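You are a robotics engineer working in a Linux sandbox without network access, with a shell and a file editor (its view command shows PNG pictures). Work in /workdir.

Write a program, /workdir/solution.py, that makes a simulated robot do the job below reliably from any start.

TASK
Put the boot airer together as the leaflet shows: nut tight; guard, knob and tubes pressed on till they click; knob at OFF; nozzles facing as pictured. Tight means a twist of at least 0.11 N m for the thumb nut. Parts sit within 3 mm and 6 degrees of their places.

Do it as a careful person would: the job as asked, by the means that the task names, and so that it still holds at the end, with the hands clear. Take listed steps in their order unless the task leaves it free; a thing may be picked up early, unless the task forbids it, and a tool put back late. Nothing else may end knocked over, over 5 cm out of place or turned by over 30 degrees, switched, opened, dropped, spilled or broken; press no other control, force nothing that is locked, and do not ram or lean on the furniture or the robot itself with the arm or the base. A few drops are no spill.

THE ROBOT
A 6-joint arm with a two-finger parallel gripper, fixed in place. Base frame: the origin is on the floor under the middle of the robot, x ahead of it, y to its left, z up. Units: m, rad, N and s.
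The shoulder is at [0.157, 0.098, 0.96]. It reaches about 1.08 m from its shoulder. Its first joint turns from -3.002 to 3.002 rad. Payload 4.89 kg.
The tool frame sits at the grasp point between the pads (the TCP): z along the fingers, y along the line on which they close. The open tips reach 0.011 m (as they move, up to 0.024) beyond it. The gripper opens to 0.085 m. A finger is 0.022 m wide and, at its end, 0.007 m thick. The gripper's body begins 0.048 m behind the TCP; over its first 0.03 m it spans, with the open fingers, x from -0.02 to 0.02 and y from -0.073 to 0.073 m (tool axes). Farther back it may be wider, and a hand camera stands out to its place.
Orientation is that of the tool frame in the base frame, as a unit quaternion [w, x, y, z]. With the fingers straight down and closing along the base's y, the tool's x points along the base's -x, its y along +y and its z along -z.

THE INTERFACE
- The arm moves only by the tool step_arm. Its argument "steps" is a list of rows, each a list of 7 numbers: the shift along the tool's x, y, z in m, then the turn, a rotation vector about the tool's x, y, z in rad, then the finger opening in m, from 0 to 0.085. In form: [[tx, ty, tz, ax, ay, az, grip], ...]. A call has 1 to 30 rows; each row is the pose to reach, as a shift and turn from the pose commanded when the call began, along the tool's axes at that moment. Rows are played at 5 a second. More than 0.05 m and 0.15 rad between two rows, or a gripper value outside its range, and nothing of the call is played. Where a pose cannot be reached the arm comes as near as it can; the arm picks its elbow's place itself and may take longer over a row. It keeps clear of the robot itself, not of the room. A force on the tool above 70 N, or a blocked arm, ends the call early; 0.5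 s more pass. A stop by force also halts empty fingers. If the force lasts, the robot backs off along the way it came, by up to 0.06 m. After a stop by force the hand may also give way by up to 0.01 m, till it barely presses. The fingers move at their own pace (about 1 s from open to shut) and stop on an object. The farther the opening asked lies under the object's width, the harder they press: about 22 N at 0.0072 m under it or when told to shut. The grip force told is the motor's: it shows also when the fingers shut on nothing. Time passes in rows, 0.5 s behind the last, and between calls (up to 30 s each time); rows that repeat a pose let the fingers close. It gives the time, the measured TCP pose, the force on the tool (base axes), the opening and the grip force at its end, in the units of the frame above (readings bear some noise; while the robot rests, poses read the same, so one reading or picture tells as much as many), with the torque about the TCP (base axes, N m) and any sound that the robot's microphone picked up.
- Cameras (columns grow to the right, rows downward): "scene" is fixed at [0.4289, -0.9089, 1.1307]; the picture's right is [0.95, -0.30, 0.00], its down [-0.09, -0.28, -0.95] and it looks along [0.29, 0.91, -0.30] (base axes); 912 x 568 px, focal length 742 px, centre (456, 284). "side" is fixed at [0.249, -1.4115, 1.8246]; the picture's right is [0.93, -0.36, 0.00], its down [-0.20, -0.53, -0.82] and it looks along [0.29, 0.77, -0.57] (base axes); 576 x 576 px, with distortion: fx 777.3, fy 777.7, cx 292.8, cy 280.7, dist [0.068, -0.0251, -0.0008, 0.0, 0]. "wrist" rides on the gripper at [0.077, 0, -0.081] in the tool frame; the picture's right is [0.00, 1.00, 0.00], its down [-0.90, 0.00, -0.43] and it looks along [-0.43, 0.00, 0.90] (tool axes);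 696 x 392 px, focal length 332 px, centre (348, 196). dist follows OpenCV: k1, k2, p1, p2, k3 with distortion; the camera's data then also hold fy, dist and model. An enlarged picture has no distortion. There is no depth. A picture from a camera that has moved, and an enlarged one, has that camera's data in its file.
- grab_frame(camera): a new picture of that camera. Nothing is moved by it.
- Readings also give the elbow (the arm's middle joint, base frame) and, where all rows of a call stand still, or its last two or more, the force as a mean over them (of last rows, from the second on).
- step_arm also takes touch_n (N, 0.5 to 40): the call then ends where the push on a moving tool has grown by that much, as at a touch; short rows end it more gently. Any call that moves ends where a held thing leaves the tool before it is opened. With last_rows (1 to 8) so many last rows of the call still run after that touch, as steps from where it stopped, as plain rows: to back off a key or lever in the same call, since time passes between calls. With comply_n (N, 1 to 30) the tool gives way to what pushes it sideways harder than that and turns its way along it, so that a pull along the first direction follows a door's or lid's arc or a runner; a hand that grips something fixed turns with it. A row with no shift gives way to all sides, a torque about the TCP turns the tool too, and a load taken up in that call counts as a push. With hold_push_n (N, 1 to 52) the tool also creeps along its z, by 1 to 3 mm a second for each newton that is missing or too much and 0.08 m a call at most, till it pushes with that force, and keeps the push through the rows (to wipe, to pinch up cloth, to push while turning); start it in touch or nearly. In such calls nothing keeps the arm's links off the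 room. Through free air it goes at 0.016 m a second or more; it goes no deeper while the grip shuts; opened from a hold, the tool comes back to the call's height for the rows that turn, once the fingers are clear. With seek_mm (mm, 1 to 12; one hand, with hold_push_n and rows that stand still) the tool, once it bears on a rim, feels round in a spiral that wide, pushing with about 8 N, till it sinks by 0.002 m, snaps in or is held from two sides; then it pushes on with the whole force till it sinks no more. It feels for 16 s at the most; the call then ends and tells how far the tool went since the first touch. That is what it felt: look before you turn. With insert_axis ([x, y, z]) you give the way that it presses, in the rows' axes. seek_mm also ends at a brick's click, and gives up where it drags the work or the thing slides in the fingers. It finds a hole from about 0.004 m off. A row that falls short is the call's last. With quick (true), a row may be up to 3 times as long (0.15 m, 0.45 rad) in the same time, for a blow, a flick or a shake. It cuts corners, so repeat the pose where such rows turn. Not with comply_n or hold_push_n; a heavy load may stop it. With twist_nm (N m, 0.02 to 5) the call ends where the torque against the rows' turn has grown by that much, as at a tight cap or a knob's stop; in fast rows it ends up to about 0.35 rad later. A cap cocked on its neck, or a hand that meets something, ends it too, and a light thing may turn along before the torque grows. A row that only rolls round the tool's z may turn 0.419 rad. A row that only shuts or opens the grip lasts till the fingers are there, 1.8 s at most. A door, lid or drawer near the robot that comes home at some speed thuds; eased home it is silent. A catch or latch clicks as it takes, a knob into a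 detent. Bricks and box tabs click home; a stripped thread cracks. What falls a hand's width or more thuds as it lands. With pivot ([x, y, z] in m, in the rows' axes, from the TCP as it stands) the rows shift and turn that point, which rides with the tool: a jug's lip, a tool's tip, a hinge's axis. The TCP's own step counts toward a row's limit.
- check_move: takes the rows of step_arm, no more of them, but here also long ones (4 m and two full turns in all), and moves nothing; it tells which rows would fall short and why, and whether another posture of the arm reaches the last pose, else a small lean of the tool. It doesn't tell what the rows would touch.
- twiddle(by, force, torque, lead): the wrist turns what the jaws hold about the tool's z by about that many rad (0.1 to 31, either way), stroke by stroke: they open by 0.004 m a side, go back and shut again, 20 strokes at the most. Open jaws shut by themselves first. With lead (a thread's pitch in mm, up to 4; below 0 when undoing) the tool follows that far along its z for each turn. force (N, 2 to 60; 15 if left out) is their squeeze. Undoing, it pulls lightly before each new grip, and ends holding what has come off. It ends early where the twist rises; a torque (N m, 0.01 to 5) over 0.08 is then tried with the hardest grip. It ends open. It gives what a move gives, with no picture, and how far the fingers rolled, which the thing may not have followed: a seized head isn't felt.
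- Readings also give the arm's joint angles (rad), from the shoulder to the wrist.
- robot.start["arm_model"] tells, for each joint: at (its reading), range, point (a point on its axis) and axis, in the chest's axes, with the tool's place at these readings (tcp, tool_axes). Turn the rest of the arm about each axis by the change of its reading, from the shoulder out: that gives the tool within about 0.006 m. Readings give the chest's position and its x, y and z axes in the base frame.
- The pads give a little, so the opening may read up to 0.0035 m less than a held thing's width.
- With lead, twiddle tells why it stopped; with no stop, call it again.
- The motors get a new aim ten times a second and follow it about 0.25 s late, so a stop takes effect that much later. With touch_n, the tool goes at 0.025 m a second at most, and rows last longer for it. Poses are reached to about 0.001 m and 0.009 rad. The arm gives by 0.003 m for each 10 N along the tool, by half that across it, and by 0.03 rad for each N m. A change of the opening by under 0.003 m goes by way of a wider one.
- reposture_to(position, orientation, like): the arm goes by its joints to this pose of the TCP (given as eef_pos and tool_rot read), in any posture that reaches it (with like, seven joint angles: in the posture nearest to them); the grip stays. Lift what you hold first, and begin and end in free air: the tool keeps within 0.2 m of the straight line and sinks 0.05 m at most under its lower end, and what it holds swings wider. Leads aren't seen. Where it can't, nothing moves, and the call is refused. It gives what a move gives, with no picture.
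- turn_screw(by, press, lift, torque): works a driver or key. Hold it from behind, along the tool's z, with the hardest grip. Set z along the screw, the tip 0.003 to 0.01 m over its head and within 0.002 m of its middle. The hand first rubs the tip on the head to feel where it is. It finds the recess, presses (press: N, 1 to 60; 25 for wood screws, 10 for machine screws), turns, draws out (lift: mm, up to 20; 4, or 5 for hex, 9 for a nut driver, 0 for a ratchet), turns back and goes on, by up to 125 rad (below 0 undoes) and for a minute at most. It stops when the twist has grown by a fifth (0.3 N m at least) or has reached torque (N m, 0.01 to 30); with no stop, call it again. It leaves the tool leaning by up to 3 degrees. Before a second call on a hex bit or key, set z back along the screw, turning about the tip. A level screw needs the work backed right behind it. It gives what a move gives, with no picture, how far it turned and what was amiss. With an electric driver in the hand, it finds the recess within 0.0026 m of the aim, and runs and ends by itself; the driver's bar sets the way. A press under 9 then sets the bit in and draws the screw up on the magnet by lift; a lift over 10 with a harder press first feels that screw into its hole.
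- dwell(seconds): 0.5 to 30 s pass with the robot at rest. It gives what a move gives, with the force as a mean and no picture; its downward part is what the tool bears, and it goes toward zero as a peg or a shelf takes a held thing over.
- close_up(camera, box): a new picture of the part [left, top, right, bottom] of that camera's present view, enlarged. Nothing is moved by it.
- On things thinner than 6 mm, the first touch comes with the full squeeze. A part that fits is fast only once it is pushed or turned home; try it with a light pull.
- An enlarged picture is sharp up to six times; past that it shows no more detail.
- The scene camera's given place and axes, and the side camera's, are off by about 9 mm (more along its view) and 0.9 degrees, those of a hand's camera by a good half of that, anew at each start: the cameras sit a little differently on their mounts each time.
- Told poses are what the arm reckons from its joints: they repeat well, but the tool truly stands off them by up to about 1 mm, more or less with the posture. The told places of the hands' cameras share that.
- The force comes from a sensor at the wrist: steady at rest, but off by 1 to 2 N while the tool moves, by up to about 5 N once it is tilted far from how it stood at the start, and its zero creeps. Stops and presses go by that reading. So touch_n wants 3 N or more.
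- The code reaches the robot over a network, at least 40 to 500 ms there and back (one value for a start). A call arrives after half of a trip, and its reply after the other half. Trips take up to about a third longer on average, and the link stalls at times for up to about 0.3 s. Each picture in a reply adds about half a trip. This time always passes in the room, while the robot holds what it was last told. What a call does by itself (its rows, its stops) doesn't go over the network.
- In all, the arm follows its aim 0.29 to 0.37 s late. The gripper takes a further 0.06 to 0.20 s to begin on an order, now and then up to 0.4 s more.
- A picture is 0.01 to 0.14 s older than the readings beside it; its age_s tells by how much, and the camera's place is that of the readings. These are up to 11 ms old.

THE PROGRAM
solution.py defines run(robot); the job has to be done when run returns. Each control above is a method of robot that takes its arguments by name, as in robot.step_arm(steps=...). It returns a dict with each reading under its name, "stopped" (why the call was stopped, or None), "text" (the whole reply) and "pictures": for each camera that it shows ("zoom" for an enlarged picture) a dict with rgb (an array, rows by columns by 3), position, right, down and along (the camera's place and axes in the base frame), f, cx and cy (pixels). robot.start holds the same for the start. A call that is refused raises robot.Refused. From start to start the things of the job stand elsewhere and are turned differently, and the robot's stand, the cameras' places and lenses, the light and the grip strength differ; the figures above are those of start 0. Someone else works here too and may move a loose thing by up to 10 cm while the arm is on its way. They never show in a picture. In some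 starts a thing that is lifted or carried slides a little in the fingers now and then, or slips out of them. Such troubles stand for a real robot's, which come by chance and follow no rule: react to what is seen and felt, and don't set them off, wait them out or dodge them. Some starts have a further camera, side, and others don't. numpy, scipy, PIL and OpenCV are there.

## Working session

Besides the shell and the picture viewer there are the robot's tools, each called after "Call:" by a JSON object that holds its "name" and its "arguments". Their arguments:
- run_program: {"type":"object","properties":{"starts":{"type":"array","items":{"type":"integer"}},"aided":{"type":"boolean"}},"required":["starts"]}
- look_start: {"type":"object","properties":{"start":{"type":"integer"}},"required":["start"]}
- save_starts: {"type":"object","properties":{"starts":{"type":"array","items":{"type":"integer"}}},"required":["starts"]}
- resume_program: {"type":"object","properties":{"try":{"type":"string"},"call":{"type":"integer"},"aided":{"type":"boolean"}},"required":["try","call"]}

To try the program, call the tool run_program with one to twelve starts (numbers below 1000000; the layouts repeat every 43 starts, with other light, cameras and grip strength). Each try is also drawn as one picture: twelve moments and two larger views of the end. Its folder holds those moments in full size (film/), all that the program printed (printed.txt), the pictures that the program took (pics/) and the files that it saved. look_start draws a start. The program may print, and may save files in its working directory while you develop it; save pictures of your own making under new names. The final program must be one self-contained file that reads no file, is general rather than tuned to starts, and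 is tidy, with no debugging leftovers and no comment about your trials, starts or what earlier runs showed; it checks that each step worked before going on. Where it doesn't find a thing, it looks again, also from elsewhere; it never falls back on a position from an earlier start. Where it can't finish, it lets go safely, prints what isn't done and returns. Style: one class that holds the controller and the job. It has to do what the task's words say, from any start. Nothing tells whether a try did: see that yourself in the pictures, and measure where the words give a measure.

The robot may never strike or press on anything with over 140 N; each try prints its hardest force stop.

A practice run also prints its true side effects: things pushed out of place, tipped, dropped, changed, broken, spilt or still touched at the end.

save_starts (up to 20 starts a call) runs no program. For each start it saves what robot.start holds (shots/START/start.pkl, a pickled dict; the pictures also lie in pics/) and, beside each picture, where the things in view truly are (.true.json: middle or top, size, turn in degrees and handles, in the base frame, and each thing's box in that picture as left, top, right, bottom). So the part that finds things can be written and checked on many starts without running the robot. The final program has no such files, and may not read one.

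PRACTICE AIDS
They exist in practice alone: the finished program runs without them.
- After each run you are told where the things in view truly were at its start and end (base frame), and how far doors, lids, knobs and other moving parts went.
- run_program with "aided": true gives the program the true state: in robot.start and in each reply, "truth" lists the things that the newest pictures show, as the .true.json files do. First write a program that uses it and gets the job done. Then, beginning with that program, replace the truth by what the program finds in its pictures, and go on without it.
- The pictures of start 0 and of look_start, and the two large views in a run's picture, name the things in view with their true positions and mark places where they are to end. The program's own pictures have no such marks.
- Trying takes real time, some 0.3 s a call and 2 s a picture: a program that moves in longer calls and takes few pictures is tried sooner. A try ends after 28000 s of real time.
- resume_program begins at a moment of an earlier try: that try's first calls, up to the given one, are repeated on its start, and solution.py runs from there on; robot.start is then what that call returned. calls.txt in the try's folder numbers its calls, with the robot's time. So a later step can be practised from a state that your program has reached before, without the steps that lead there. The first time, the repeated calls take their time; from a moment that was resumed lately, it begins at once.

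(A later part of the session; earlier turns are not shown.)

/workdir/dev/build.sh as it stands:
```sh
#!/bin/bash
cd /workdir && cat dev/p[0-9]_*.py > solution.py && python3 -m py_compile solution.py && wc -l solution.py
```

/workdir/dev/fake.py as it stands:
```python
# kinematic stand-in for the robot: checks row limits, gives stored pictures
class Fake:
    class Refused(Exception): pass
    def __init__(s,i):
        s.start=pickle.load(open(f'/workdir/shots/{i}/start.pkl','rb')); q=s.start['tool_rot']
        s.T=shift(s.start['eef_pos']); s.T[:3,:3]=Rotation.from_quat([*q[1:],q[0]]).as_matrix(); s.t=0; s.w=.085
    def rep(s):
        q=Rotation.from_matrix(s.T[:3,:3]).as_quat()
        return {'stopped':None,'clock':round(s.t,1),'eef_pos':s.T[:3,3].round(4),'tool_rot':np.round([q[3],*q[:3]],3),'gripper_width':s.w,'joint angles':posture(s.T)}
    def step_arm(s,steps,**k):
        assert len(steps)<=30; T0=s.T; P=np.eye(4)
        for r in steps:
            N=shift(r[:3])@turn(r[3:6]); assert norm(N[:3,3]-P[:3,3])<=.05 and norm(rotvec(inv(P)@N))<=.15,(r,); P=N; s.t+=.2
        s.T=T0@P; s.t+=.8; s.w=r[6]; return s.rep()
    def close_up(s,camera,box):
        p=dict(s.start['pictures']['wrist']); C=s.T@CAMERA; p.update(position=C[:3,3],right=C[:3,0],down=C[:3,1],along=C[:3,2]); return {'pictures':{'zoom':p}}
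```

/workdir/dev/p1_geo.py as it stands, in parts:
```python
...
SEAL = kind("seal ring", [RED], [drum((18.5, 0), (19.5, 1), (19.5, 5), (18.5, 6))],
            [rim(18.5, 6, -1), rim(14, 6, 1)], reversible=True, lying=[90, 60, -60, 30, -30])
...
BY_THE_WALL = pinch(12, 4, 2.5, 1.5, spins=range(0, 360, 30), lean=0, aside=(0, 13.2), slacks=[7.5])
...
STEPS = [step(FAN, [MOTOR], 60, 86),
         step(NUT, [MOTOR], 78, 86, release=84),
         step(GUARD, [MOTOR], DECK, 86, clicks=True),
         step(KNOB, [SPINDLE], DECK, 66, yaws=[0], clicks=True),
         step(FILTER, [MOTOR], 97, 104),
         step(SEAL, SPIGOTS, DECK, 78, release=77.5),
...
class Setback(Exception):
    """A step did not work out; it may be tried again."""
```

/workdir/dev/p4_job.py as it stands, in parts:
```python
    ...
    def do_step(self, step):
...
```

```bash
cd /workdir; cat dev/p3_move.py; cat dev/hook.py
```

```text
    # -------------------------------------------------------------------- motion

    def note(self, reply):
        """Takes in a reply's readings; tells whether the call was stopped."""
        w, *xyz = reply["tool_rot"]
        self.tool = (shift(reply["eef_pos"] + self.bias[:3]) @ turn(self.bias[3:])
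                     @ turn(Rotation.from_quat([*xyz, w]).as_rotvec()))
        self.width, self.now = reply["gripper_width"], reply
        self.sounds += str(reply.get("heard") or "")
        if reply["stopped"] or reply.get("heard"): self.log("   ", reply["stopped"], reply.get("heard"), reply["contact_force"])  #DEV
        return bool(reply["stopped"])

    def play(self, poses, **options):
        """Moves the tool through the poses; tells whether something stopped it."""
        for first in range(0, len(poses), 22):
            steps = [inv(self.tool) @ pose for pose in poses[first:first + 22]]
            rows = [np.r_[step[:3, 3], rotvec(step), self.opening].tolist() for step in steps]
            if self.note(self.robot.step_arm(steps=rows + rows[-1:], **options)):
                return True
        return False

    def glide(self, target, step=0.045, **options):
        return self.play(line(self.tool, target, step), **options)

    def settle(self, target):
        """Moves to a pose, then makes up for what the arm fell short of it."""
        for _ in range(2):
            self.glide(target)

    def grip(self, opening):
        self.opening = float(np.clip(opening, 0, OPEN))
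        self.note(self.robot.step_arm(steps=[[0, 0, 0, 0, 0, 0, self.opening]] * 2))

    @staticmethod
    def cargo(opening, load=None):
        """Balls that cover the hand and what it holds, in the tool frame."""
        balls = hand_skin(round(opening / MM))
        if load is None:
            return balls
        held = load.kind.skin
        return np.vstack([balls, np.c_[apply(load.hold, held[:, :3]), held[:, 3]]])

    @staticmethod
    def leeway(pose, balls, bodies, enough=0.03):
        """The room that the arm and the tool's balls have at a pose; negative if there is none."""
        angles = posture(pose)
        if angles is None:
            return -1.0
        links = stance(angles)[1]
        if norm(links[:19, :3] - apply(pose @ CAMERA, -Z * 0.02)).min() < 0.09:
            return -1.0
        room = gap(np.c_[apply(pose, balls[:, :3]), balls[:, 3]], bodies, enough)
        return room if room < 0 else gap(links + [0, 0, 0, 0.012], bodies, room)

    def raised(self, pose, balls, level, room):
        """The pose lifted till all is above a level, and drawn in till it is in reach and has room."""
        lift = max(0, self.board[2, 3] + level - apply(pose, balls[:, :3])[:, 2].min())
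        inward = unit((SHOULDER - pose[:3, 3]) * [1, 1, 0])
        options = [shift(Z * lift + inward * pull) @ pose for pull in np.arange(0, 0.25, 0.01)]
        walls = moved(self.board, WALL_AND_SHELF)
        return next((option for option in options if self.leeway(option, balls, walls, room) >= room), None)

    def is_clear(self, poses):
        balls, bodies = self.cargo(max(self.width, self.opening), self.load), self.obstacles()
        return all(self.leeway(pose, balls, bodies) > 0 for pose in poses)

    def route(self, target):
        """A way to the target, over everything on the bench unless it is close by; None if there is none."""
        if len(line(self.tool, target)) < 4 and self.is_clear(line(self.tool, target, 0.01)):
            return line(self.tool, target)
        balls = self.cargo(max(self.width, self.opening), self.load)
        bodies = self.obstacles()
        tight = min(0, *(gap(np.c_[apply(end, balls[:, :3]), balls[:, 3]], bodies)
                         for end in (self.tool, target))) - MM
        for room, level in product((0.015, 0.06), np.arange(0.145, 0.36, 0.03)):
            up, over = (self.raised(end, balls, level, room) for end in (self.tool, target))
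            if up is None or over is None:
                continue
            fine = [stance(q)[0] for q in np.linspace(posture(up), posture(over), 41)]
            pace = max(max(norm(b[:3, 3] - a[:3, 3]) / 0.045, norm(rotvec(inv(a) @ b)) / 0.13)
                       for a, b in zip(fine, fine[1:]))
            across = [stance(q)[0] for q in np.linspace(posture(up), posture(over), int(40 * pace) + 2)]
            legs = line(self.tool, up, 0.015) + line(over, target, 0.015)
            if (all(self.leeway(pose, balls, bodies) > 0.012 for pose in across[1:-1])
                    and all(self.leeway(pose, balls, bodies) > tight for pose in legs)):
                return line(self.tool, up) + across[1:] + line(over, target)
        return None

    def travel(self, target):
        way = self.route(target)
        if way is None:
            raise Setback("there is no clear way for the arm")
        if self.play(way) or norm(self.tool[:3, 3] - target[:3, 3]) > 0.015:
            raise Setback(f"a move ended early ({self.now['stopped']})")

    def look(self, points=None):
        """A picture from the hand camera, enlarged about the given points."""
        box = np.array([(0, 0), self.lens.rgb.shape[1::-1]])
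        if points is not None:
            self.lens.pose = self.tool @ CAMERA @ self.mount
            pixels = self.project(self.lens, points)
            wanted = np.clip([pixels.min(0) - 14, pixels.max(0) + 14], *box)
            if np.ptp(wanted, axis=0).min() > 24:
                box = wanted
        reply = self.robot.close_up(camera="wrist", box=box.astype(int).ravel().tolist())
        view = self.as_view(reply["pictures"]["zoom"], self.width)
        self.bias += 0.15 * np.r_[view.tool[:3, 3] - self.tool[:3, 3], rotvec(view.tool @ inv(self.tool))]
        self.shots += 1; view.number = self.shots  #DEV
        return view

    def gaze(self, eye, target, yaw=0.0):
        """Brings the camera as near to eye as it can, facing the target; tells whether it could."""
        balls, bodies = self.cargo(OPEN), self.obstacles()
        for share in np.arange(0, 1, 0.04):
            place = eye + share * (HOME - eye) * [1, 1, 0]
            pose = (shift(place) @ turn(swing(-Z, target - place)) @ turn(Z * (yaw - 90) * DEG)
                    @ DOWN @ inv(CAMERA))
            if self.leeway(pose, balls, bodies) > 0.025 and self.route(pose):
                self.travel(pose)
                return True
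        return False

    # ------------------------------------------------------------------ planning

    @staticmethod
    @lru_cache(maxsize=None)
    def grasp_pose(style, spin, lean):
        """The tool's pose in the part's frame."""
        lowest = style.height - style.depth * np.cos(lean * DEG) - 11 * abs(np.sin(lean * DEG))
        height = style.height + max(0, style.floor - lowest)
        return (turn(Z * spin * DEG) @ shift(np.array([*style.aside, height]) * MM) @ turn(Y * lean * DEG)
                @ DOWN @ shift(Z * (style.depth * MM - tip(style.width))))

    def seat_pose(self, spot, yaw, height):
        return self.base @ shift(*np.array(spot) * MM, height) @ turn(Z * yaw * DEG)

    def frames(self, part):
        """The part's own frame, spun level if it is round, and also end for end if that is the same."""
        kind, frames = part.kind, [part.pose]
        if kind.reversible:
            frames.append(part.pose @ about(kind.middle, X * np.pi))
        for frame in frames:
            toward = frame[2, :2] if abs(frame[2, 2]) < 0.997 else self.board[:3, 0] @ frame[:3, :2]
            if frame[2, 2] > -0.4:
                yield frame if kind.period else frame @ turn(Z * np.arctan2(toward[1], toward[0]))

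    def crowding(self, poses, balls, floors, others):
        """The cost of having little room at these poses; infinite if there is none."""
        room = 0.006
        for pose in poses:
            if self.leeway(pose, balls, floors, MM) < -0.3 * MM:
                return np.inf
            room = self.leeway(pose, balls, others, room)
            if room < 0:
                return np.inf
        return 4 * (1 - room / 0.006) ** 2

    def choose_grasp(self, part, placing, limit=np.inf):
        """The cheapest way to take a part, or None; placing gives a grasp's further cost and its goal."""
        own = [] if part.kind is SEAL else moved(part.pose, part.kind.bodies)
        floors, others = self.floors() + own, self.clutter(part)
        options = []
        for frame, style in product(self.frames(part), PINCHES[part.kind]):
            for spin, lean in product(style.spins, style.leans):
                tool = frame @ self.grasp_pose(style, spin, lean)
                if tool[2, 2] < -0.55 and abs(tool[2, 1]) < 0.6 and posture(tool) is not None:
                    cost = (style.cost + abs(lean) / 12 + angle(tool[:3, 2], -Z) ** 2 * 4
                            + 4 * abs(tool[2, 1]) + 0.3 * angle(tool[:3, 1], Y)
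                            + self.doubt * self.chance.random())
                    options += [(cost + 2 * n, frame, style, spin, lean, style.width + slack * MM)
                                for n, slack in enumerate(style.slacks)]
        best = None
        for cost, frame, style, spin, lean, opening in sorted(options, key=lambda entry: entry[0]):
            if cost >= limit:
                break
            grasp = self.grasp_pose(style, spin, lean)
            cost += self.crowding([frame @ grasp @ shift(-Z * back) for back in (0, 0.02, HOVER)],
                                  self.cargo(opening), floors, others)
            if cost < limit:
                cost += self.crowding([shift(Z * up) @ frame @ grasp for up in (0.03, 0.06)],
                                      self.cargo(style.width, Record(kind=part.kind, hold=inv(grasp))),
                                      floors[:1], others) / 2
            if cost < limit:
                extra, goal = placing(frame, style, spin, lean, opening)
                if cost + extra < limit:
                    limit = cost + extra
                    best = Record(cost=limit, part=part, frame=frame, grasp=grasp, opening=opening,
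                                  style=style, goal=goal)
                    best.info = (PINCHES[part.kind].index(style), float(spin), lean, round(opening / MM))  #DEV
        return best

    def plan_fitting(self, part, step, spots, limit=np.inf):
        """A plan to bring a part to one of the spots; its goal is (spot, yaw)."""
        floors, others = self.floors(), self.clutter(part)

        @lru_cache(maxsize=None)
        def trouble(style, spin, lean, opening, spot):
            down, above = (self.seat_pose(spot, 0, height) @ self.grasp_pose(style, spin, lean)
                           for height in (step.release, step.hover + 0.01))
            return (self.crowding([down, above, down @ shift(-Z * HOVER)], self.cargo(opening), floors, others)
                    + 0.8 * angle(down[:3, 1], Y) + 2 * max(0, -down[2, 0]))

        def placing(frame, style, spin, lean, opening):
            if style.soft or (part.kind is SEAL and angle(frame[:3, 2], Z) > 5 * DEG):
                return np.inf, None
            return min((trouble(style, (spin + yaw) % 360, lean, opening, spot), (spot, yaw))
                       for spot in spots for yaw in step.yaws or range(0, 360, 15))

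        return self.choose_grasp(part, placing, limit)

    def plan_moving(self, part, place):
        """A plan to set a part down at another place; its goal is the part's pose there."""
        floors, others = self.floors(), self.clutter(part)

        def placing(frame, style, spin, lean, opening):
            if part.kind is SEAL and not style.soft:
                return np.inf, None
            goal = place @ inv(part.pose) @ frame
            down = shift(Z * MM) @ goal @ self.grasp_pose(style, spin, lean)
            poses = [down, shift(Z * HOVER) @ down, down @ shift(-Z * HOVER)]
            return self.crowding(poses, self.cargo(opening), floors, others), goal

        return self.choose_grasp(part, placing)

    def free_places(self, part):
        """Poses for a part on clear patches of the board: upright, or lying with its top toward the arm."""
        middle, axis = apply(part.pose, part.kind.middle), part.pose[:3, 2]
        level = turn(swing(axis, Z) * (angle(axis, Z) < 55 * DEG or part.kind.height < 0.02))
        bodies = self.clutter(part) + moved(self.base, HEATER) + moved(self.board, SEAL_STANDS)
        for spin, patch in product((0, 50, -50, 100, -100), PATCHES):
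            patch = apply(self.board, np.array([*patch, 0]) * MM)
            heading = swing(axis * [1, 1, 0], (SHOULDER - patch) * [1, 1, 0]) * (axis[2] < 0.57)
            place = shift(patch) @ turn(heading + Z * spin * DEG) @ level @ shift(-middle) @ part.pose
            place[2, 3] += patch[2] - apply(place, part.kind.points)[:, 2].min()
            balls = np.c_[apply(place, part.kind.skin[:, :3]), part.kind.skin[:, 3]]
            if gap(balls, bodies) > 0.018:
                yield place
def hook(self):
    # deliberately hang rings on the rim, then test the remedy
    step=[s for s in STEPS if s.kind is SEAL][0]
    for n,(part,spot) in enumerate(zip([p for p in self.parts if p.kind is SEAL],SPIGOTS)):
      try:
        planner=lambda: self.plan_fitting(part,step,[spot])
        plan=self.pick(planner(),planner); spot,yaw=plan.goal
        self.lift()
        off=apply(turn(Z*np.random.uniform(0,6.3)),X*[1.5,2.5,3.5,5][n]*MM)
        over=lambda h: shift(off)@self.seat_pose(spot,yaw,h*MM)@inv(part.hold)
        self.travel(over(92))
        self.check_hold()
        self.settle(over(79)); self.log("  lower", 0, 0, self.tell(self.tool @ self.load.hold, self.base), self.width)
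        self.let_go()
        self.confirm(part,step)
      except Setback as e:
        self.log("SETBACK",e); self.load=None
    raise Setback("hook end")
```

```bash
cd /workdir; cat dev/p2_see.py
```

```text
class Assembler:
    """The arm's controller and the assembly job."""

    # ------------------------------------------------------------------ pictures

    def as_view(self, picture, opening):
        told = shift(picture["position"])
        u, _, v = np.linalg.svd(np.array([picture[k] for k in ("right", "down", "along")]).T)
        told[:3, :3] = u @ v
        return Record(rgb=np.ascontiguousarray(picture["rgb"]), told=told, pose=told @ self.mount,
                      f=picture["f"], centre=np.array([picture["cx"], picture["cy"]]) - 0.5,
                      tool=told @ inv(CAMERA), fingers=hand(round(opening / MM))[:8])

    @staticmethod
    def project(view, points):
        local = (points - view.pose[:3, 3]) @ view.pose[:3, :3]
        return local[..., :2] / np.maximum(local[..., 2:], 0.005) * view.f + view.centre

    @staticmethod
    def framed(view, pixels, border=2):
        (height, width), u, v = view.rgb.shape[:2], pixels[..., 0], pixels[..., 1]
        return (u > border) & (v > border) & (u < width - 1 - border) & (v < height - 1 - border)

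    @staticmethod
    def sample(image, pixels):
        return cv2.remap(image, np.asarray(pixels, np.float32), None, cv2.INTER_LINEAR,
                         borderMode=cv2.BORDER_REPLICATE)

    def outline_mask(self, view, bodies, pose):
        mask = np.zeros(view.rgb.shape[:2], np.uint8)
        for body in bodies:
            pixels = self.project(view, apply(pose, body.points)).round().astype(np.int32)
            cv2.fillConvexPoly(mask, cv2.convexHull(pixels), 1)
        return mask

    def likeness(self, rgb, colour):
        """How well each pixel matches a colour, from 0 to 1."""
        rgb = rgb.astype(np.float32) / self.cast + 8
        hue, vivid, light = cv2.split(cv2.cvtColor(rgb, cv2.COLOR_RGB2HSV))
        if colour in HUES:
            bounds, least = HUES[colour]
            match = np.interp(wrap(hue - 120, 360) + 120, bounds, (0, 1, 1, 0))
            match *= ramp(vivid, least, least + 0.1)
        else:
            match = np.interp(light / self.white, SHADES[colour], (0, 1, 1, 0)) * ramp(vivid, 0.28, 0.18)
            match *= ramp((rgb[..., 0] + rgb[..., 2]) / rgb[..., 1], 1.76, 1.88)
        return match.astype(np.float32)

    # ------------------------------------------------- heater base and calibration

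    def dark_spots(self, view):
        """Round dark patches with white all about them: their pixels and radii."""
        grey = cv2.GaussianBlur(view.rgb, (0, 0), 0.7).min(2)
        white = np.percentile(grey, 97)
        spots = []
        for level in (0.62, 0.45):
            contours, _ = cv2.findContours((grey < level * white).astype(np.uint8), cv2.RETR_LIST,
                                           cv2.CHAIN_APPROX_NONE)
            for contour in contours:
                area = -cv2.contourArea(contour, True)
                if not 25 < area < 12000:
                    continue
                centre, axes, _ = cv2.fitEllipse(contour)
                around = centre + (contour[:, 0] - centre) * 1.6
                if (min(axes) > 0.45 * max(axes) and area > 0.7 * axes[0] * axes[1]
                        and np.median(self.sample(grey, around[None])) > 0.62 * white
                        and all(norm(spot[:2] - centre) > 4 for spot in spots)):
                    spots.append(np.r_[centre, max(axes) / 2])
        return np.reshape(spots, (-1, 3))

    def spot_base(self, view):
        """The base's rough pose from the pattern of its motor disc and spigot holes, or None."""
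        spots = self.dark_spots(view)
        eye = view.pose[:3, 3]
        rays = np.c_[(spots[:, :2] - view.centre) / view.f, np.ones(len(spots))] @ view.pose[:3, :3].T
        rays /= -rays[:, 2:]
        pattern = np.vstack([HOLES, np.array([*MOTOR, 58]) * MM])
        radii = np.array([9, 9, 9, 9, 27]) * MM
        best, found = 3.0, None
        for i, j, a, b in product(range(len(spots)), range(len(spots)), range(4), range(4)):
            if i == j or a >= b:
                continue
            ratio = complex(*(rays[i] - rays[j])[:2]) / complex(*(HOLES[a] - HOLES[b])[:2])
            if abs(np.angle(ratio)) > 60 * DEG or not 0.2 < 1 / abs(ratio) < 0.8:
                continue
            pose = shift(eye + rays[i] / abs(ratio)) @ turn(Z * np.angle(ratio)) @ shift(-HOLES[a])
            points = apply(pose, pattern)
            miss = norm(self.project(view, points)[:, None] - spots[:, :2])
            size = view.f * radii / apply(inv(view.pose), points)[:, 2]
            alike = np.abs(np.log(spots[:, 2] / size[:, None])) < 0.4
            score = (ramp(miss, 8, 2) * alike).max(1).sum()
            if score > best:
                best, found = score, pose
        return found

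    def hole_pixels(self, view, base):
        """The middles of the spigot holes that show cleanly: (hole number, pixel) pairs."""
        spots = self.dark_spots(view)
        grey = view.rgb.astype(np.float32).mean(2)
        offsets = np.arange(-2, 2.01, 0.25)
        found = []
        for number, hole in enumerate(HOLES if len(spots) else []):
            middle = self.project(view, apply(base, hole))
            ring = self.project(view, apply(base, hole + circle(9, 0))) - middle
            spot = spots[np.argmin(norm(spots[:, :2] - middle))]
            if norm(spot[:2] - middle) > 3.5 * spot[2] or abs(np.log(spot[2] / norm(ring).max())) > 0.3:
                continue
            normal = unit((np.roll(ring, 1, 0) - np.roll(ring, -1, 0))[:, ::-1] * [1, -1])
            normal *= np.sign((normal * ring).sum())
            design, fit = np.c_[normal, np.ones(len(ring))], np.r_[spot[:2], 0]
            for _ in range(4):
                lines = (fit[:2] + ring)[:, None] + normal[:, None] * (offsets + fit[2])[:, None]
                rise = np.maximum(np.diff(self.sample(grey, lines)), 0) ** 2 + 1e-6
                edge = rise @ (offsets[1:] - 0.125) / rise.sum(1)
                step = np.linalg.lstsq(design, edge, rcond=None)[0]
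                fit += step
            if np.std(edge - design @ step) < 0.25 and self.framed(view, fit[:2] + ring).all():
                found.append((number, fit[:2]))
        return found

    def solve_mount(self, views):
        """Fits the base's pose and the hand camera's true mounting together."""
        seen = [(view, self.hole_pixels(view, self.base)) for view in views]
        seen = [(view, [n for n, _ in holes], np.array([p for _, p in holes]))
                for view, holes in seen if holes]
        if len(seen) < 5:
            return False

        def unpack(x):
            return shift(x[:3]) @ self.base @ turn(x[3:6]), shift(x[6:9]) @ turn(x[9:])

        def errors(x):
            base, mount = unpack(x)
            rows = [base[:2, 2] / 0.0015, x[6:9] / 0.008, x[9:] / 0.01]
            for view, numbers, pixels in seen:
                view.pose = view.told @ mount
                miss = self.project(view, apply(base, HOLES[numbers])) - pixels
                rows += [miss.mean(0) / 0.2, (miss - miss.mean(0)).ravel() / 0.08]
            return np.concatenate(rows)

        result = least_squares(errors, np.zeros(12), x_scale=MM)
        result = least_squares(errors, result.x, x_scale=MM, loss="soft_l1", f_scale=1.5)
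        self.base, self.mount = unpack(result.x)
        for view in views:
            view.pose = view.told @ self.mount
        return np.median(np.abs(result.fun)) < 2

    def learn_cast(self, views):
        """Takes the camera's colour cast from the base's white deck."""
        deck = apply(self.base, np.array(list(product((-5, 10, 25), range(-90, 91, 10), [DECK]))) * MM)
        colours = np.vstack([self.sample(v.rgb, self.project(v, deck)[None])[0] for v in views])
        colours = colours[(colours.min(1) > 90) & (colours.max(1) < 250)]
        if len(colours):
            self.cast = np.median(colours / colours.mean(1, keepdims=True), 0).astype(np.float32)
            self.white = float(np.median(colours))

    # ------------------------------------------------------- fitting parts to views

    def contour(self, view, kind, pose, hiders):
        """A part's outline and marks where they show: points, picture normals and which are marks."""
        eye = view.pose[:3, 3]
        own = moved(pose, kind.bodies)
        spacing = kind.size / 16 * view.f / norm(pose[:3, 3] - eye)
        points, normals, owner = [], [], []
        for number, body in enumerate(own):
            pixels = self.project(view, body.points)
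            order = cv2.convexHull(pixels.astype(np.float32), returnPoints=False).ravel()
            order = np.r_[order, order[0]]
            loop, sides = body.points[order], np.diff(pixels[order], axis=0)
            length = np.r_[0, np.cumsum(norm(sides))]
            at = np.interp(np.arange(spacing / 2, length[-1], spacing)[:200], length, np.arange(len(loop)))
            side = at.astype(int)
            points.append(loop[side] + (loop[side + 1] - loop[side]) * (at - side)[:, None])
            normals.append(unit(sides[side, ::-1] * [1, -1]))
            owner += [number] * len(side)
        points, normals = np.vstack(points), np.vstack(normals)
        free = (np.isinf(crossing(own, eye, points)) | np.eye(len(own), dtype=bool)[owner]).all(1)

        spots = apply(pose, kind.marks[:, :3])
        bright, face = kind.marks[:, 3:6] @ pose[:3, :3].T, kind.marks[:, 6:] @ pose[:3, :3].T
        pixels = self.project(view, spots)
        across = unit((self.project(view, spots + np.cross(bright, face) * MM) - pixels)[:, ::-1] * [1, -1])
        across *= np.sign((across * (self.project(view, spots + bright * MM) - pixels)).sum(1))[:, None]
        facing = (unit(eye - spots) * face).sum(1) > 0.3
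        facing &= crossing(own, eye, spots, -0.5 * MM).min(1) > 1

        points = np.vstack([points[free], spots[facing]])
        normals = np.vstack([normals[free], across[facing]])
        marked = np.arange(len(points)) >= free.sum()
        cover = crossing(hiders + moved(view.tool, view.fingers), eye, points, MM).min(1)
        shown = ((1 - cover) * norm(points - eye) < 4 * MM) & self.framed(view, self.project(view, points))
        return points[shown], normals[shown], marked[shown], shown.mean()

    def edge_offsets(self, view, kind, pixels, normals, marked, reach):
        """How far along each normal the picture's best matching edge lies, and how clear it is."""
        step = max(reach / 10, 0.45)
        offsets = np.arange(-14, 15) * step
        lines = pixels[:, None] + normals[:, None] * offsets[:, None]
        aside = (normals[:, ::-1] * [1, -1])[:, None] * max(1, step)
        rgb = np.mean([self.sample(view.rgb, lines + k * aside) for k in (-1, 0, 1)], 0, np.float32)
        like = cv2.blur(self.likeness(rgb, kind.colours[-1]), (3, 1))
        inner, outer = like[:, :-6], like[:, 6:]
        change = rgb[:, 4:-2] - rgb[:, 2:-4] + 0.5 * (rgb[:, 5:-1] - rgb[:, 1:-5])
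        rise = change.mean(2)
        tint = norm(change - rise[..., None])
        slope = np.where(marked[:, None], np.maximum(rise, 0), np.hypot(rise, 1.5 * tint))
        clear = slope / (slope + 0.09 * self.white)
        clear *= np.where(marked[:, None], 1, (0.1 + 0.9 * inner) * (1 - 0.7 * outer))
        best = np.argmax((clear * (1 - 0.4 * np.linspace(-1, 1, 23) ** 2))[:, 1:-1], 1) + 1
        near = np.abs(np.arange(23) - best[:, None]) <= 3
        weights = near * slope ** 3 + 1e-9
        return weights @ offsets[3:-3] / weights.sum(1), ramp(clear[np.arange(len(best)), best], 0.1, 0.4)

    def fit(self, kind, pose, views, hiders, reach=6, spread=(20, 20, 20, 30, 30, 30), axes=np.eye(4)):
        """Refines a part's pose by its edges. Gives the pose and the share of edges that agree.

        reach: how far to search (mm). spread: how far the pose may be off (mm, degrees) in the axes.
        """
        start, quality = pose, 0.0
        prior = np.kron(np.eye(2), axes[:3, :3].T) / (np.repeat([MM, DEG], 3) * spread)[:, None]
        for span in np.r_[reach, np.geomspace(reach, 1.2, 6), 1.2] * MM:
            middle = apply(pose, kind.middle)
            rows = [prior]
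            sides = [prior @ np.r_[apply(start, kind.middle) - middle, rotvec(start @ inv(pose))]]
            agree = []
            for view in views:
                points, normals, marked, _ = self.contour(view, kind, pose, hiders)
                if len(points) < 8:
                    continue
                pixels = self.project(view, points)
                scale = view.f / norm(middle - view.pose[:3, 3])
                miss, clear = self.edge_offsets(view, kind, pixels, normals, marked, span * scale)
                nudges = [np.tile(e, (len(points), 1)) for e in (X, Y, Z)]
                nudges += [np.cross(e, points - middle) for e in (X, Y, Z)]
                slopes = ((self.project(view, points + np.array(nudges) * MM) - pixels) * normals).sum(2)
                weights = clear / (1 + (miss / max(0.35 * span * scale, 1)) ** 2) ** 2
                weights = np.sqrt(weights) / np.hypot(0.9, 0.4 * MM * scale)
                rows.append(slopes.T / MM * weights[:, None])
                sides.append(miss * weights)
                agree += list(clear * ramp(np.abs(miss) / np.hypot(1.0, 0.6 * MM * scale), 1.5, 0.7))
            step = np.linalg.lstsq(np.vstack(rows), np.concatenate(sides), rcond=None)[0]
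            if not kind.period:
                step[3:] -= pose[:3, 2] * (pose[:3, 2] @ step[3:])
            pose = shift(step[:3]) @ about(middle, step[3:]) @ pose
            quality = np.sum(agree) / max(len(agree), 25)
        return pose, quality

    @staticmethod
    def in_the_way(bodies, views, point, radius):
        """Those of the bodies that may hide something near the point."""
        hit = np.min([crossing(bodies, view.pose[:3, 3], point[None], radius)[0] for view in views], 0)
        return [body for body, enter in zip(bodies, hit) if enter < 1.1]

    # ---------------------------------------------------------- finding the parts

    def colour_space(self, views, solids):
        """For each colour, the share of views in which each cell over the bench shows it."""
        shares = np.zeros((7, *GRID), np.float32)
        seen = np.full(GRID, 0.8, np.float32)
        cells = np.indices(GRID).reshape(3, GRID[0], -1).transpose(1, 2, 0) * CELL + CORNER
        cells = np.ascontiguousarray(cells, np.float32)
        for view in views:
            local = cv2.transform(cells, (inv(view.pose) @ self.board)[:3])
            pixels = local[..., :2] / np.maximum(local[..., 2:], 0.01) * view.f + np.float32(view.centre)
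            height, width = view.rgb.shape[:2]
            rays = (np.indices((width // 4, height // 4)).T.reshape(-1, 2) * 4 + 1.5 - view.centre) / view.f
            depth = crossing(solids + moved(view.tool, view.fingers), view.pose[:3, 3],
                             apply(view.pose, np.c_[rays, np.ones(len(rays))]), 2 * MM).min(1)
            depth = cv2.resize(np.minimum(depth, 9).reshape(height // 4, -1), (width, height),
                               interpolation=cv2.INTER_NEAREST)
            shown = self.framed(view, pixels) & (local[..., 2] < self.sample(depth, pixels))
            seen += shown.reshape(GRID)
            smooth = cv2.GaussianBlur(view.rgb, (0, 0), 0.7)
            for colour in range(7):
                like = cv2.blur(self.likeness(smooth, colour), (3, 3))
                shares[colour] += (self.sample(like, pixels) * shown).reshape(GRID)
        return shares / seen

    def guesses(self, kind, shares, ground, count):
        """The likeliest resting poses for a kind of part, by how well its shape fills its colour."""
        border = np.array([20, 20, 32])
        space = np.pad(np.minimum(shares[kind.colours].sum(0), 1), border[:, None])
        cells = np.argwhere(cv2.dilate(shares[kind.colours[0]].max(2), np.ones((9, 9))) > 0.45)
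        cells = cells[np.all((cells > 4) & (cells < np.array(GRID[:2]) - 5), axis=1)]
        cells = np.c_[cells, ground[tuple(cells.T)]]
        strides = np.array(space.strides) // space.itemsize
        origins = (cells + border) @ strides

        def filling(probes):
            offsets = (probes[probes[:, 2] > 0] / CELL).round().astype(int) @ strides
            return space.ravel()[origins[:, None] + offsets].mean(1)

        found = []
        for number, rest in enumerate(kind.rests):
            span = (np.pi if kind.reversible else 2 * np.pi) if number else max(kind.period, DEG)
            yaws = np.arange(0, span, 12 * DEG)
            poses = [turn(Z * yaw) @ rest for yaw in yaws]
            scores = np.array([filling(apply(pose, kind.inside)) - 0.8 * filling(apply(pose, kind.outside))
                               for pose in poses])
            for _ in range((count + 1) * (3 if span > 2 else 1) + 1):
                if scores.max(initial=0) < 0.06:
                    break
                best, cell = np.unravel_index(scores.argmax(), scores.shape)
                found.append(self.board @ shift(cells[cell] * CELL + CORNER) @ poses[best])
                distance = norm((cells - cells[cell])[:, :2]) * CELL
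                scores[np.ix_(np.abs(wrap(yaws - yaws[best], span)) < span / 7, distance < 0.02)] = 0
                scores[:, distance < 0.035] *= 0.75
        return found

    def perches(self, kind):
        """Poses in which a part may have been left on or over one of its free spots."""
        step = next(step for step in STEPS if step.kind is kind)
        nudges = [(0 * Z, 0 * Z), (Z * ((step.mouth - step.seat) / MM - 3), 0 * Z)] + HANGING * (kind is SEAL)
        return [nudged(kind, self.seat_pose(spot, (step.yaws or [0])[0], step.seat), *nudge)
                for nudge in nudges for spot in self.free_spots(step)]

    def aim_knob(self, pose, views):
        """Turns a knob's pose so that its x lies along the white pointer."""
        spokes = np.stack([circle(radius, 18.4, 72) for radius in range(4, 14)])
        glow = np.zeros(72)
        for view in views:
            pixels = self.project(view, apply(pose, spokes))
            glow += (self.sample(view.rgb, pixels).min(2) * self.framed(view, pixels)).sum(0)
        return pose @ turn(Z * np.argmax(glow + np.roll(glow, 1) + np.roll(glow, -1)) * 5 * DEG)

    def match(self, kind, guess, views, bodies):
        """Fits a rough guess to the views that show it best: the pose and its quality."""
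        middle = apply(guess, kind.middle)
        hiders = self.in_the_way(bodies, views, middle, kind.size)
        ranked = sorted([(self.contour(view, kind, guess, hiders)[3], view) for view in views
                         if self.framed(view, self.project(view, middle))],
                        key=lambda entry: -entry[0] / norm(entry[1].pose[:3, 3] - middle))
        views = [view for share, view in ranked[:5] if share > 0.35]
        if len(views) < 2 or max(share for share, _ in ranked) < 0.65:
            return guess, 0.0
        pose, quality = self.fit(kind, guess, views, hiders, 8, (20, 20, 1, 1.5, 1.5, 30))
        if kind is KNOB:
            pose = self.aim_knob(pose, views)
        return self.fit(kind, pose, views, hiders, 5) if quality > 0.15 else (pose, quality)

    def find_leaflet(self, views):
        hiders = moved(self.base, HEATER[:1])
        for yaw, y in product((0, 8, -8), (0, -0.06, 0.06, -0.12, 0.12, -0.18, 0.18)):
            pose = self.board @ shift(0.162, y, -0.0045) @ turn(Z * yaw * DEG)
            for reach in (35, 12):
                pose, quality = self.fit(LEAFLET, pose, views, hiders, reach, (30, 30, 0.5, 0.1, 0.1, 10))
            if quality > 0.65:
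                return pose
        return None

    def find_parts(self, views):
        """Finds anew every part that is not yet fitted."""
        self.parts = [part for part in self.parts if part.seat]
        fitted = [body for part in self.parts for body in moved(part.pose, part.kind.bodies)]
        shares = self.colour_space(views, moved(self.base, HEATER[:2]) + self.leaflet + fitted)
        floors = BOARD[:1] + SEAL_STANDS + moved(inv(self.board) @ self.base, HEATER[:1])
        columns = np.indices((*GRID[:2], 1)).reshape(3, -1).T * CELL + CORNER
        ground = np.maximum(1 - crossing(floors, Z * 20, columns).min(1), 0) * 20 / CELL
        ground = ground.round().astype(int).reshape(GRID[:2])
        for kind, count in STOCK:
            wanted = count - sum(part.kind is kind for part in self.parts)
            doubtful = []
            for guess in self.guesses(kind, shares, ground, wanted) + self.perches(kind) if wanted else []:
                if wanted and self.vacant(kind, guess):
                    pose, quality = self.match(kind, guess, views, self.obstacles())
                    if quality > 0.8:
                        wanted -= self.admit(kind, pose, quality)
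                    elif quality > 0.42:
                        doubtful.append((pose, quality))
            for pose, quality in sorted(doubtful, key=lambda entry: -entry[1]):
                if wanted:
                    wanted -= self.admit(kind, pose, quality)

    def vacant(self, kind, pose, but=None):
        core = np.c_[apply(pose, (kind.inside + kind.middle) / 2), np.zeros(len(kind.inside))]
        others = [body for part in self.parts if part is not but and not part.seat
                  for body in moved(part.pose, part.kind.bodies)]
        return gap(core, others + self.leaflet + moved(self.base, HEATER[:1])) > -3 * MM

    def admit(self, kind, pose, quality):
        if not self.vacant(kind, pose):
            return False
        self.parts.append(Record(kind=kind, pose=self.settled(kind, pose, 9, 4), seat=None))
        self.parts[-1].quality = quality; self.log('found', kind.name, round(quality, 2), self.tell(pose, self.board))  #DEV
        return True

    def settled(self, kind, pose, tilt=4, sink=2.5):
        """Stands a part squarely on what is under it, if it is within tilt (degrees) and sink (mm) of that."""
        if kind.reversible and pose[2, 2] < 0:
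            pose = pose @ about(kind.middle, X * np.pi)
        upright = about(apply(pose, kind.middle), swing(pose[:3, 2], self.board[:3, 2])) @ pose
        height = (inv(self.board) @ upright)[2, 3] / MM
        level = min((BENCH, 0, 8, DECK), key=lambda level: abs(level - height))
        if angle(pose[:3, 2], Z) < tilt * DEG and abs(level - height) < sink:
            return shift(Z * (level - height) * MM) @ upright
        return pose
```

```bash
cd /workdir; export OMP_NUM_THREADS=1; cat dev/t_job.py; cat dev/t_find.py; nproc
```

```text
# dry run of the job logic on stored worlds with a kinematic robot and perfect vision
exec(open('/workdir/dev/off.py').read()); exec(open('/workdir/dev/fake.py').read())
class F(Fake):
    def rep(s):
        r=super().rep(); r.update(heard='snap',text='',grip_force=0,contact_force=0,ft_torque=0)
        if s.held: r['gripper_width']=s.w+.008
        return r
    held=False
    def step_arm(s,steps,**k):
        if not any(steps[0][:6]) and len(steps)==2 and steps[0][6]!=s.w: s.held=steps[0][6]<s.w
        return super().step_arm(steps,**k)
    def twiddle(s,**k): r=s.rep(); r['stopped']='torque asked'; r['text']='tight'; return r
def dry(W,s=0):
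    a=Assembler(F(s)); out=[]
    def log(*w):
        if w[0]=='SETBACK' or (w[0]=='plan' and (w[2]>5 or w[4]=='aside')): out.append(' '.join(map(str,w[1:])))
    a.log=log; a.keep=lambda *x:None; a.refit=lambda part,start,*x:(start,1.0)
    def gb():
        a.base,L,P=W; a.board=a.base; a.leaflet=moved(L,LEAFLET_STAND)
        a.parts=[Record(kind=KINDS[n],pose=a.settled(KINDS[n],p,9,4),seat=None) for n,p in P]
    a.get_bearings=gb; a.find_parts=lambda v:None; t=time.time()
    with contextlib.redirect_stdout(io.StringIO()) as o: a.work()
    return f'{time.time()-t:.0f}s sim {a.robot.t:.0f}',out,o.getvalue()[-60:].strip()
if __name__=='__main__':
    os.chdir('/tmp')
    for s in STARTS[int(sys.argv[1])::2]: print(s,*dry(pickle.load(open(f'/tmp/w{s}.pkl','rb')),s),flush=True)
exec(open('/workdir/dev/off.py').read())
for s in STARTS[int(sys.argv[1])::2]:
    t=time.time(); a,V=world(s); print(s,len(a.parts),'leaflet' if a.L is None else '',f'{time.time()-t:.0f}s',compare(a,truth(s)),[k.name for k,n in STOCK if sum(p.kind is k for p in a.parts)<n],flush=True)
    pickle.dump((a.base,a.L,[(p.kind.name,p.pose) for p in a.parts]),open(f'/tmp/w{s}.pkl','wb'))
1
```

```bash
cd /workdir; export OMP_NUM_THREADS=1; sed -i 's/a.log=log; a.keep/a.clings=lambda p:False; a.log=log; a.keep/' dev/t_job.py; timeout 280 python3 dev/t_job.py 0 2>&1 | cut -c1-250; timeout 280 python3 dev/t_find.py 1 2>&1 | cut -c1-200
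```

```text
0 2s sim 87 [] 2 long tube, 2 drip collar, 2 mitten nozzle, 2 boot nozzle.
2 1s sim 89 [] 2 long tube, 2 drip collar, 2 mitten nozzle, 2 boot nozzle.
4 2s sim 88 [] 2 long tube, 2 drip collar, 2 mitten nozzle, 2 boot nozzle.
7 2s sim 90 [] 2 long tube, 2 drip collar, 2 mitten nozzle, 2 boot nozzle.
13 2s sim 86 [] 2 long tube, 2 drip collar, 2 mitten nozzle, 2 boot nozzle.
18 2s sim 88 [] 2 long tube, 2 drip collar, 2 mitten nozzle, 2 boot nozzle.
1 19  17s ['short tube q0.88 t90', 'air filter q0.60 e0.9 dt0', 'timer knob q0.68 e1.2 dt-7'] []
3 19  15s [] []
6 19  22s ['air filter q0.57 e0.4 dt0', 'timer knob q0.69 e0.5 dt0'] []
12 19  16s ['short tube q0.89 t89'] []
17 19  15s ['long tube q0.81 t90'] []
19 19  15s [] []
```

```bash
cd /workdir; export OMP_NUM_THREADS=1; mv dev/hook.py dev/hook_off.py; timeout 500 python3 dev/t_job.py 0 2>&1 | cut -c1-250
```

```text
0 17s sim 517 ['long tube 8.2 (0, 0.0, 80, 46) ((50, -62), 255)', 'long tube 8.2 (0, 0.0, 80, 46) ((50, -62), 255)', 'mitten nozzle 5.5 (1, 270.0, -10, 64) ((-20, -128), 90)', 'mitten nozzle 5.5 (1, 270.0, -10, 64) ((-20, -128), 90)', 'boot nozzle 13
2 20s sim 511 ['mitten nozzle 11.7 (1, 270.0, -90, 64) aside', 'mitten nozzle 11.7 (1, 270.0, -90, 64) aside', 'mitten nozzle 13.4 (1, 270.0, -70, 64) ((-20, 128), 90)', 'mitten nozzle 13.4 (1, 270.0, -70, 64) ((-20, 128), 90)'] The boot airer is ass
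4 32s sim 532 ['long tube 7.4 (0, 0.0, 60, 46) ((50, 62), 300)', 'long tube 7.4 (0, 0.0, 60, 46) ((50, 62), 300)', 'long tube 7.4 (0, 0.0, 60, 46) ((50, 62), 300)', 'long tube 7.4 (0, 0.0, 60, 46) ((50, 62), 300)', 'long tube 7.4 (0, 0.0, 60, 46) ((5
The boot airer is assembled.
7 24s sim 475 ['short tube 12.8 (2, 0.0, 70, 46) ((-20, -128), 240)', 'short tube 12.8 (2, 0.0, 70, 46) ((-20, -128), 240)'] The boot airer is assembled.
13 16s sim 484 [] The boot airer is assembled.
18 66s sim 697 ['long tube 7.0 (0, 0.0, 60, 46) ((50, -62), 300)', 'long tube 7.0 (0, 0.0, 60, 46) ((50, -62), 300)', 'long tube 7.0 (0, 0.0, 60, 46) ((50, -62), 300)', 'long tube 7.0 (0, 0.0, 60, 46) ((50, -62), 300)', 'long tube 7.0 (0, 0.0, 60, 46
```

```bash
cd /workdir; cat > dev/hook.py <<'EOF'
def hook(self):
    step=[s for s in STEPS if s.kind is SEAL][0]
    good=BY_THE_WALL.spins
    take=self.take; count=[0]
    def take2(plan):
        take(plan); count[0]+=1
        BY_THE_WALL.spins = range(15,360,30) if count[0]==2 else good
    self.take=take2
    self.do_step(step)
    raise Setback("hook end")
EOF
bash dev/build.sh
```

```text
1565 solution.py
```

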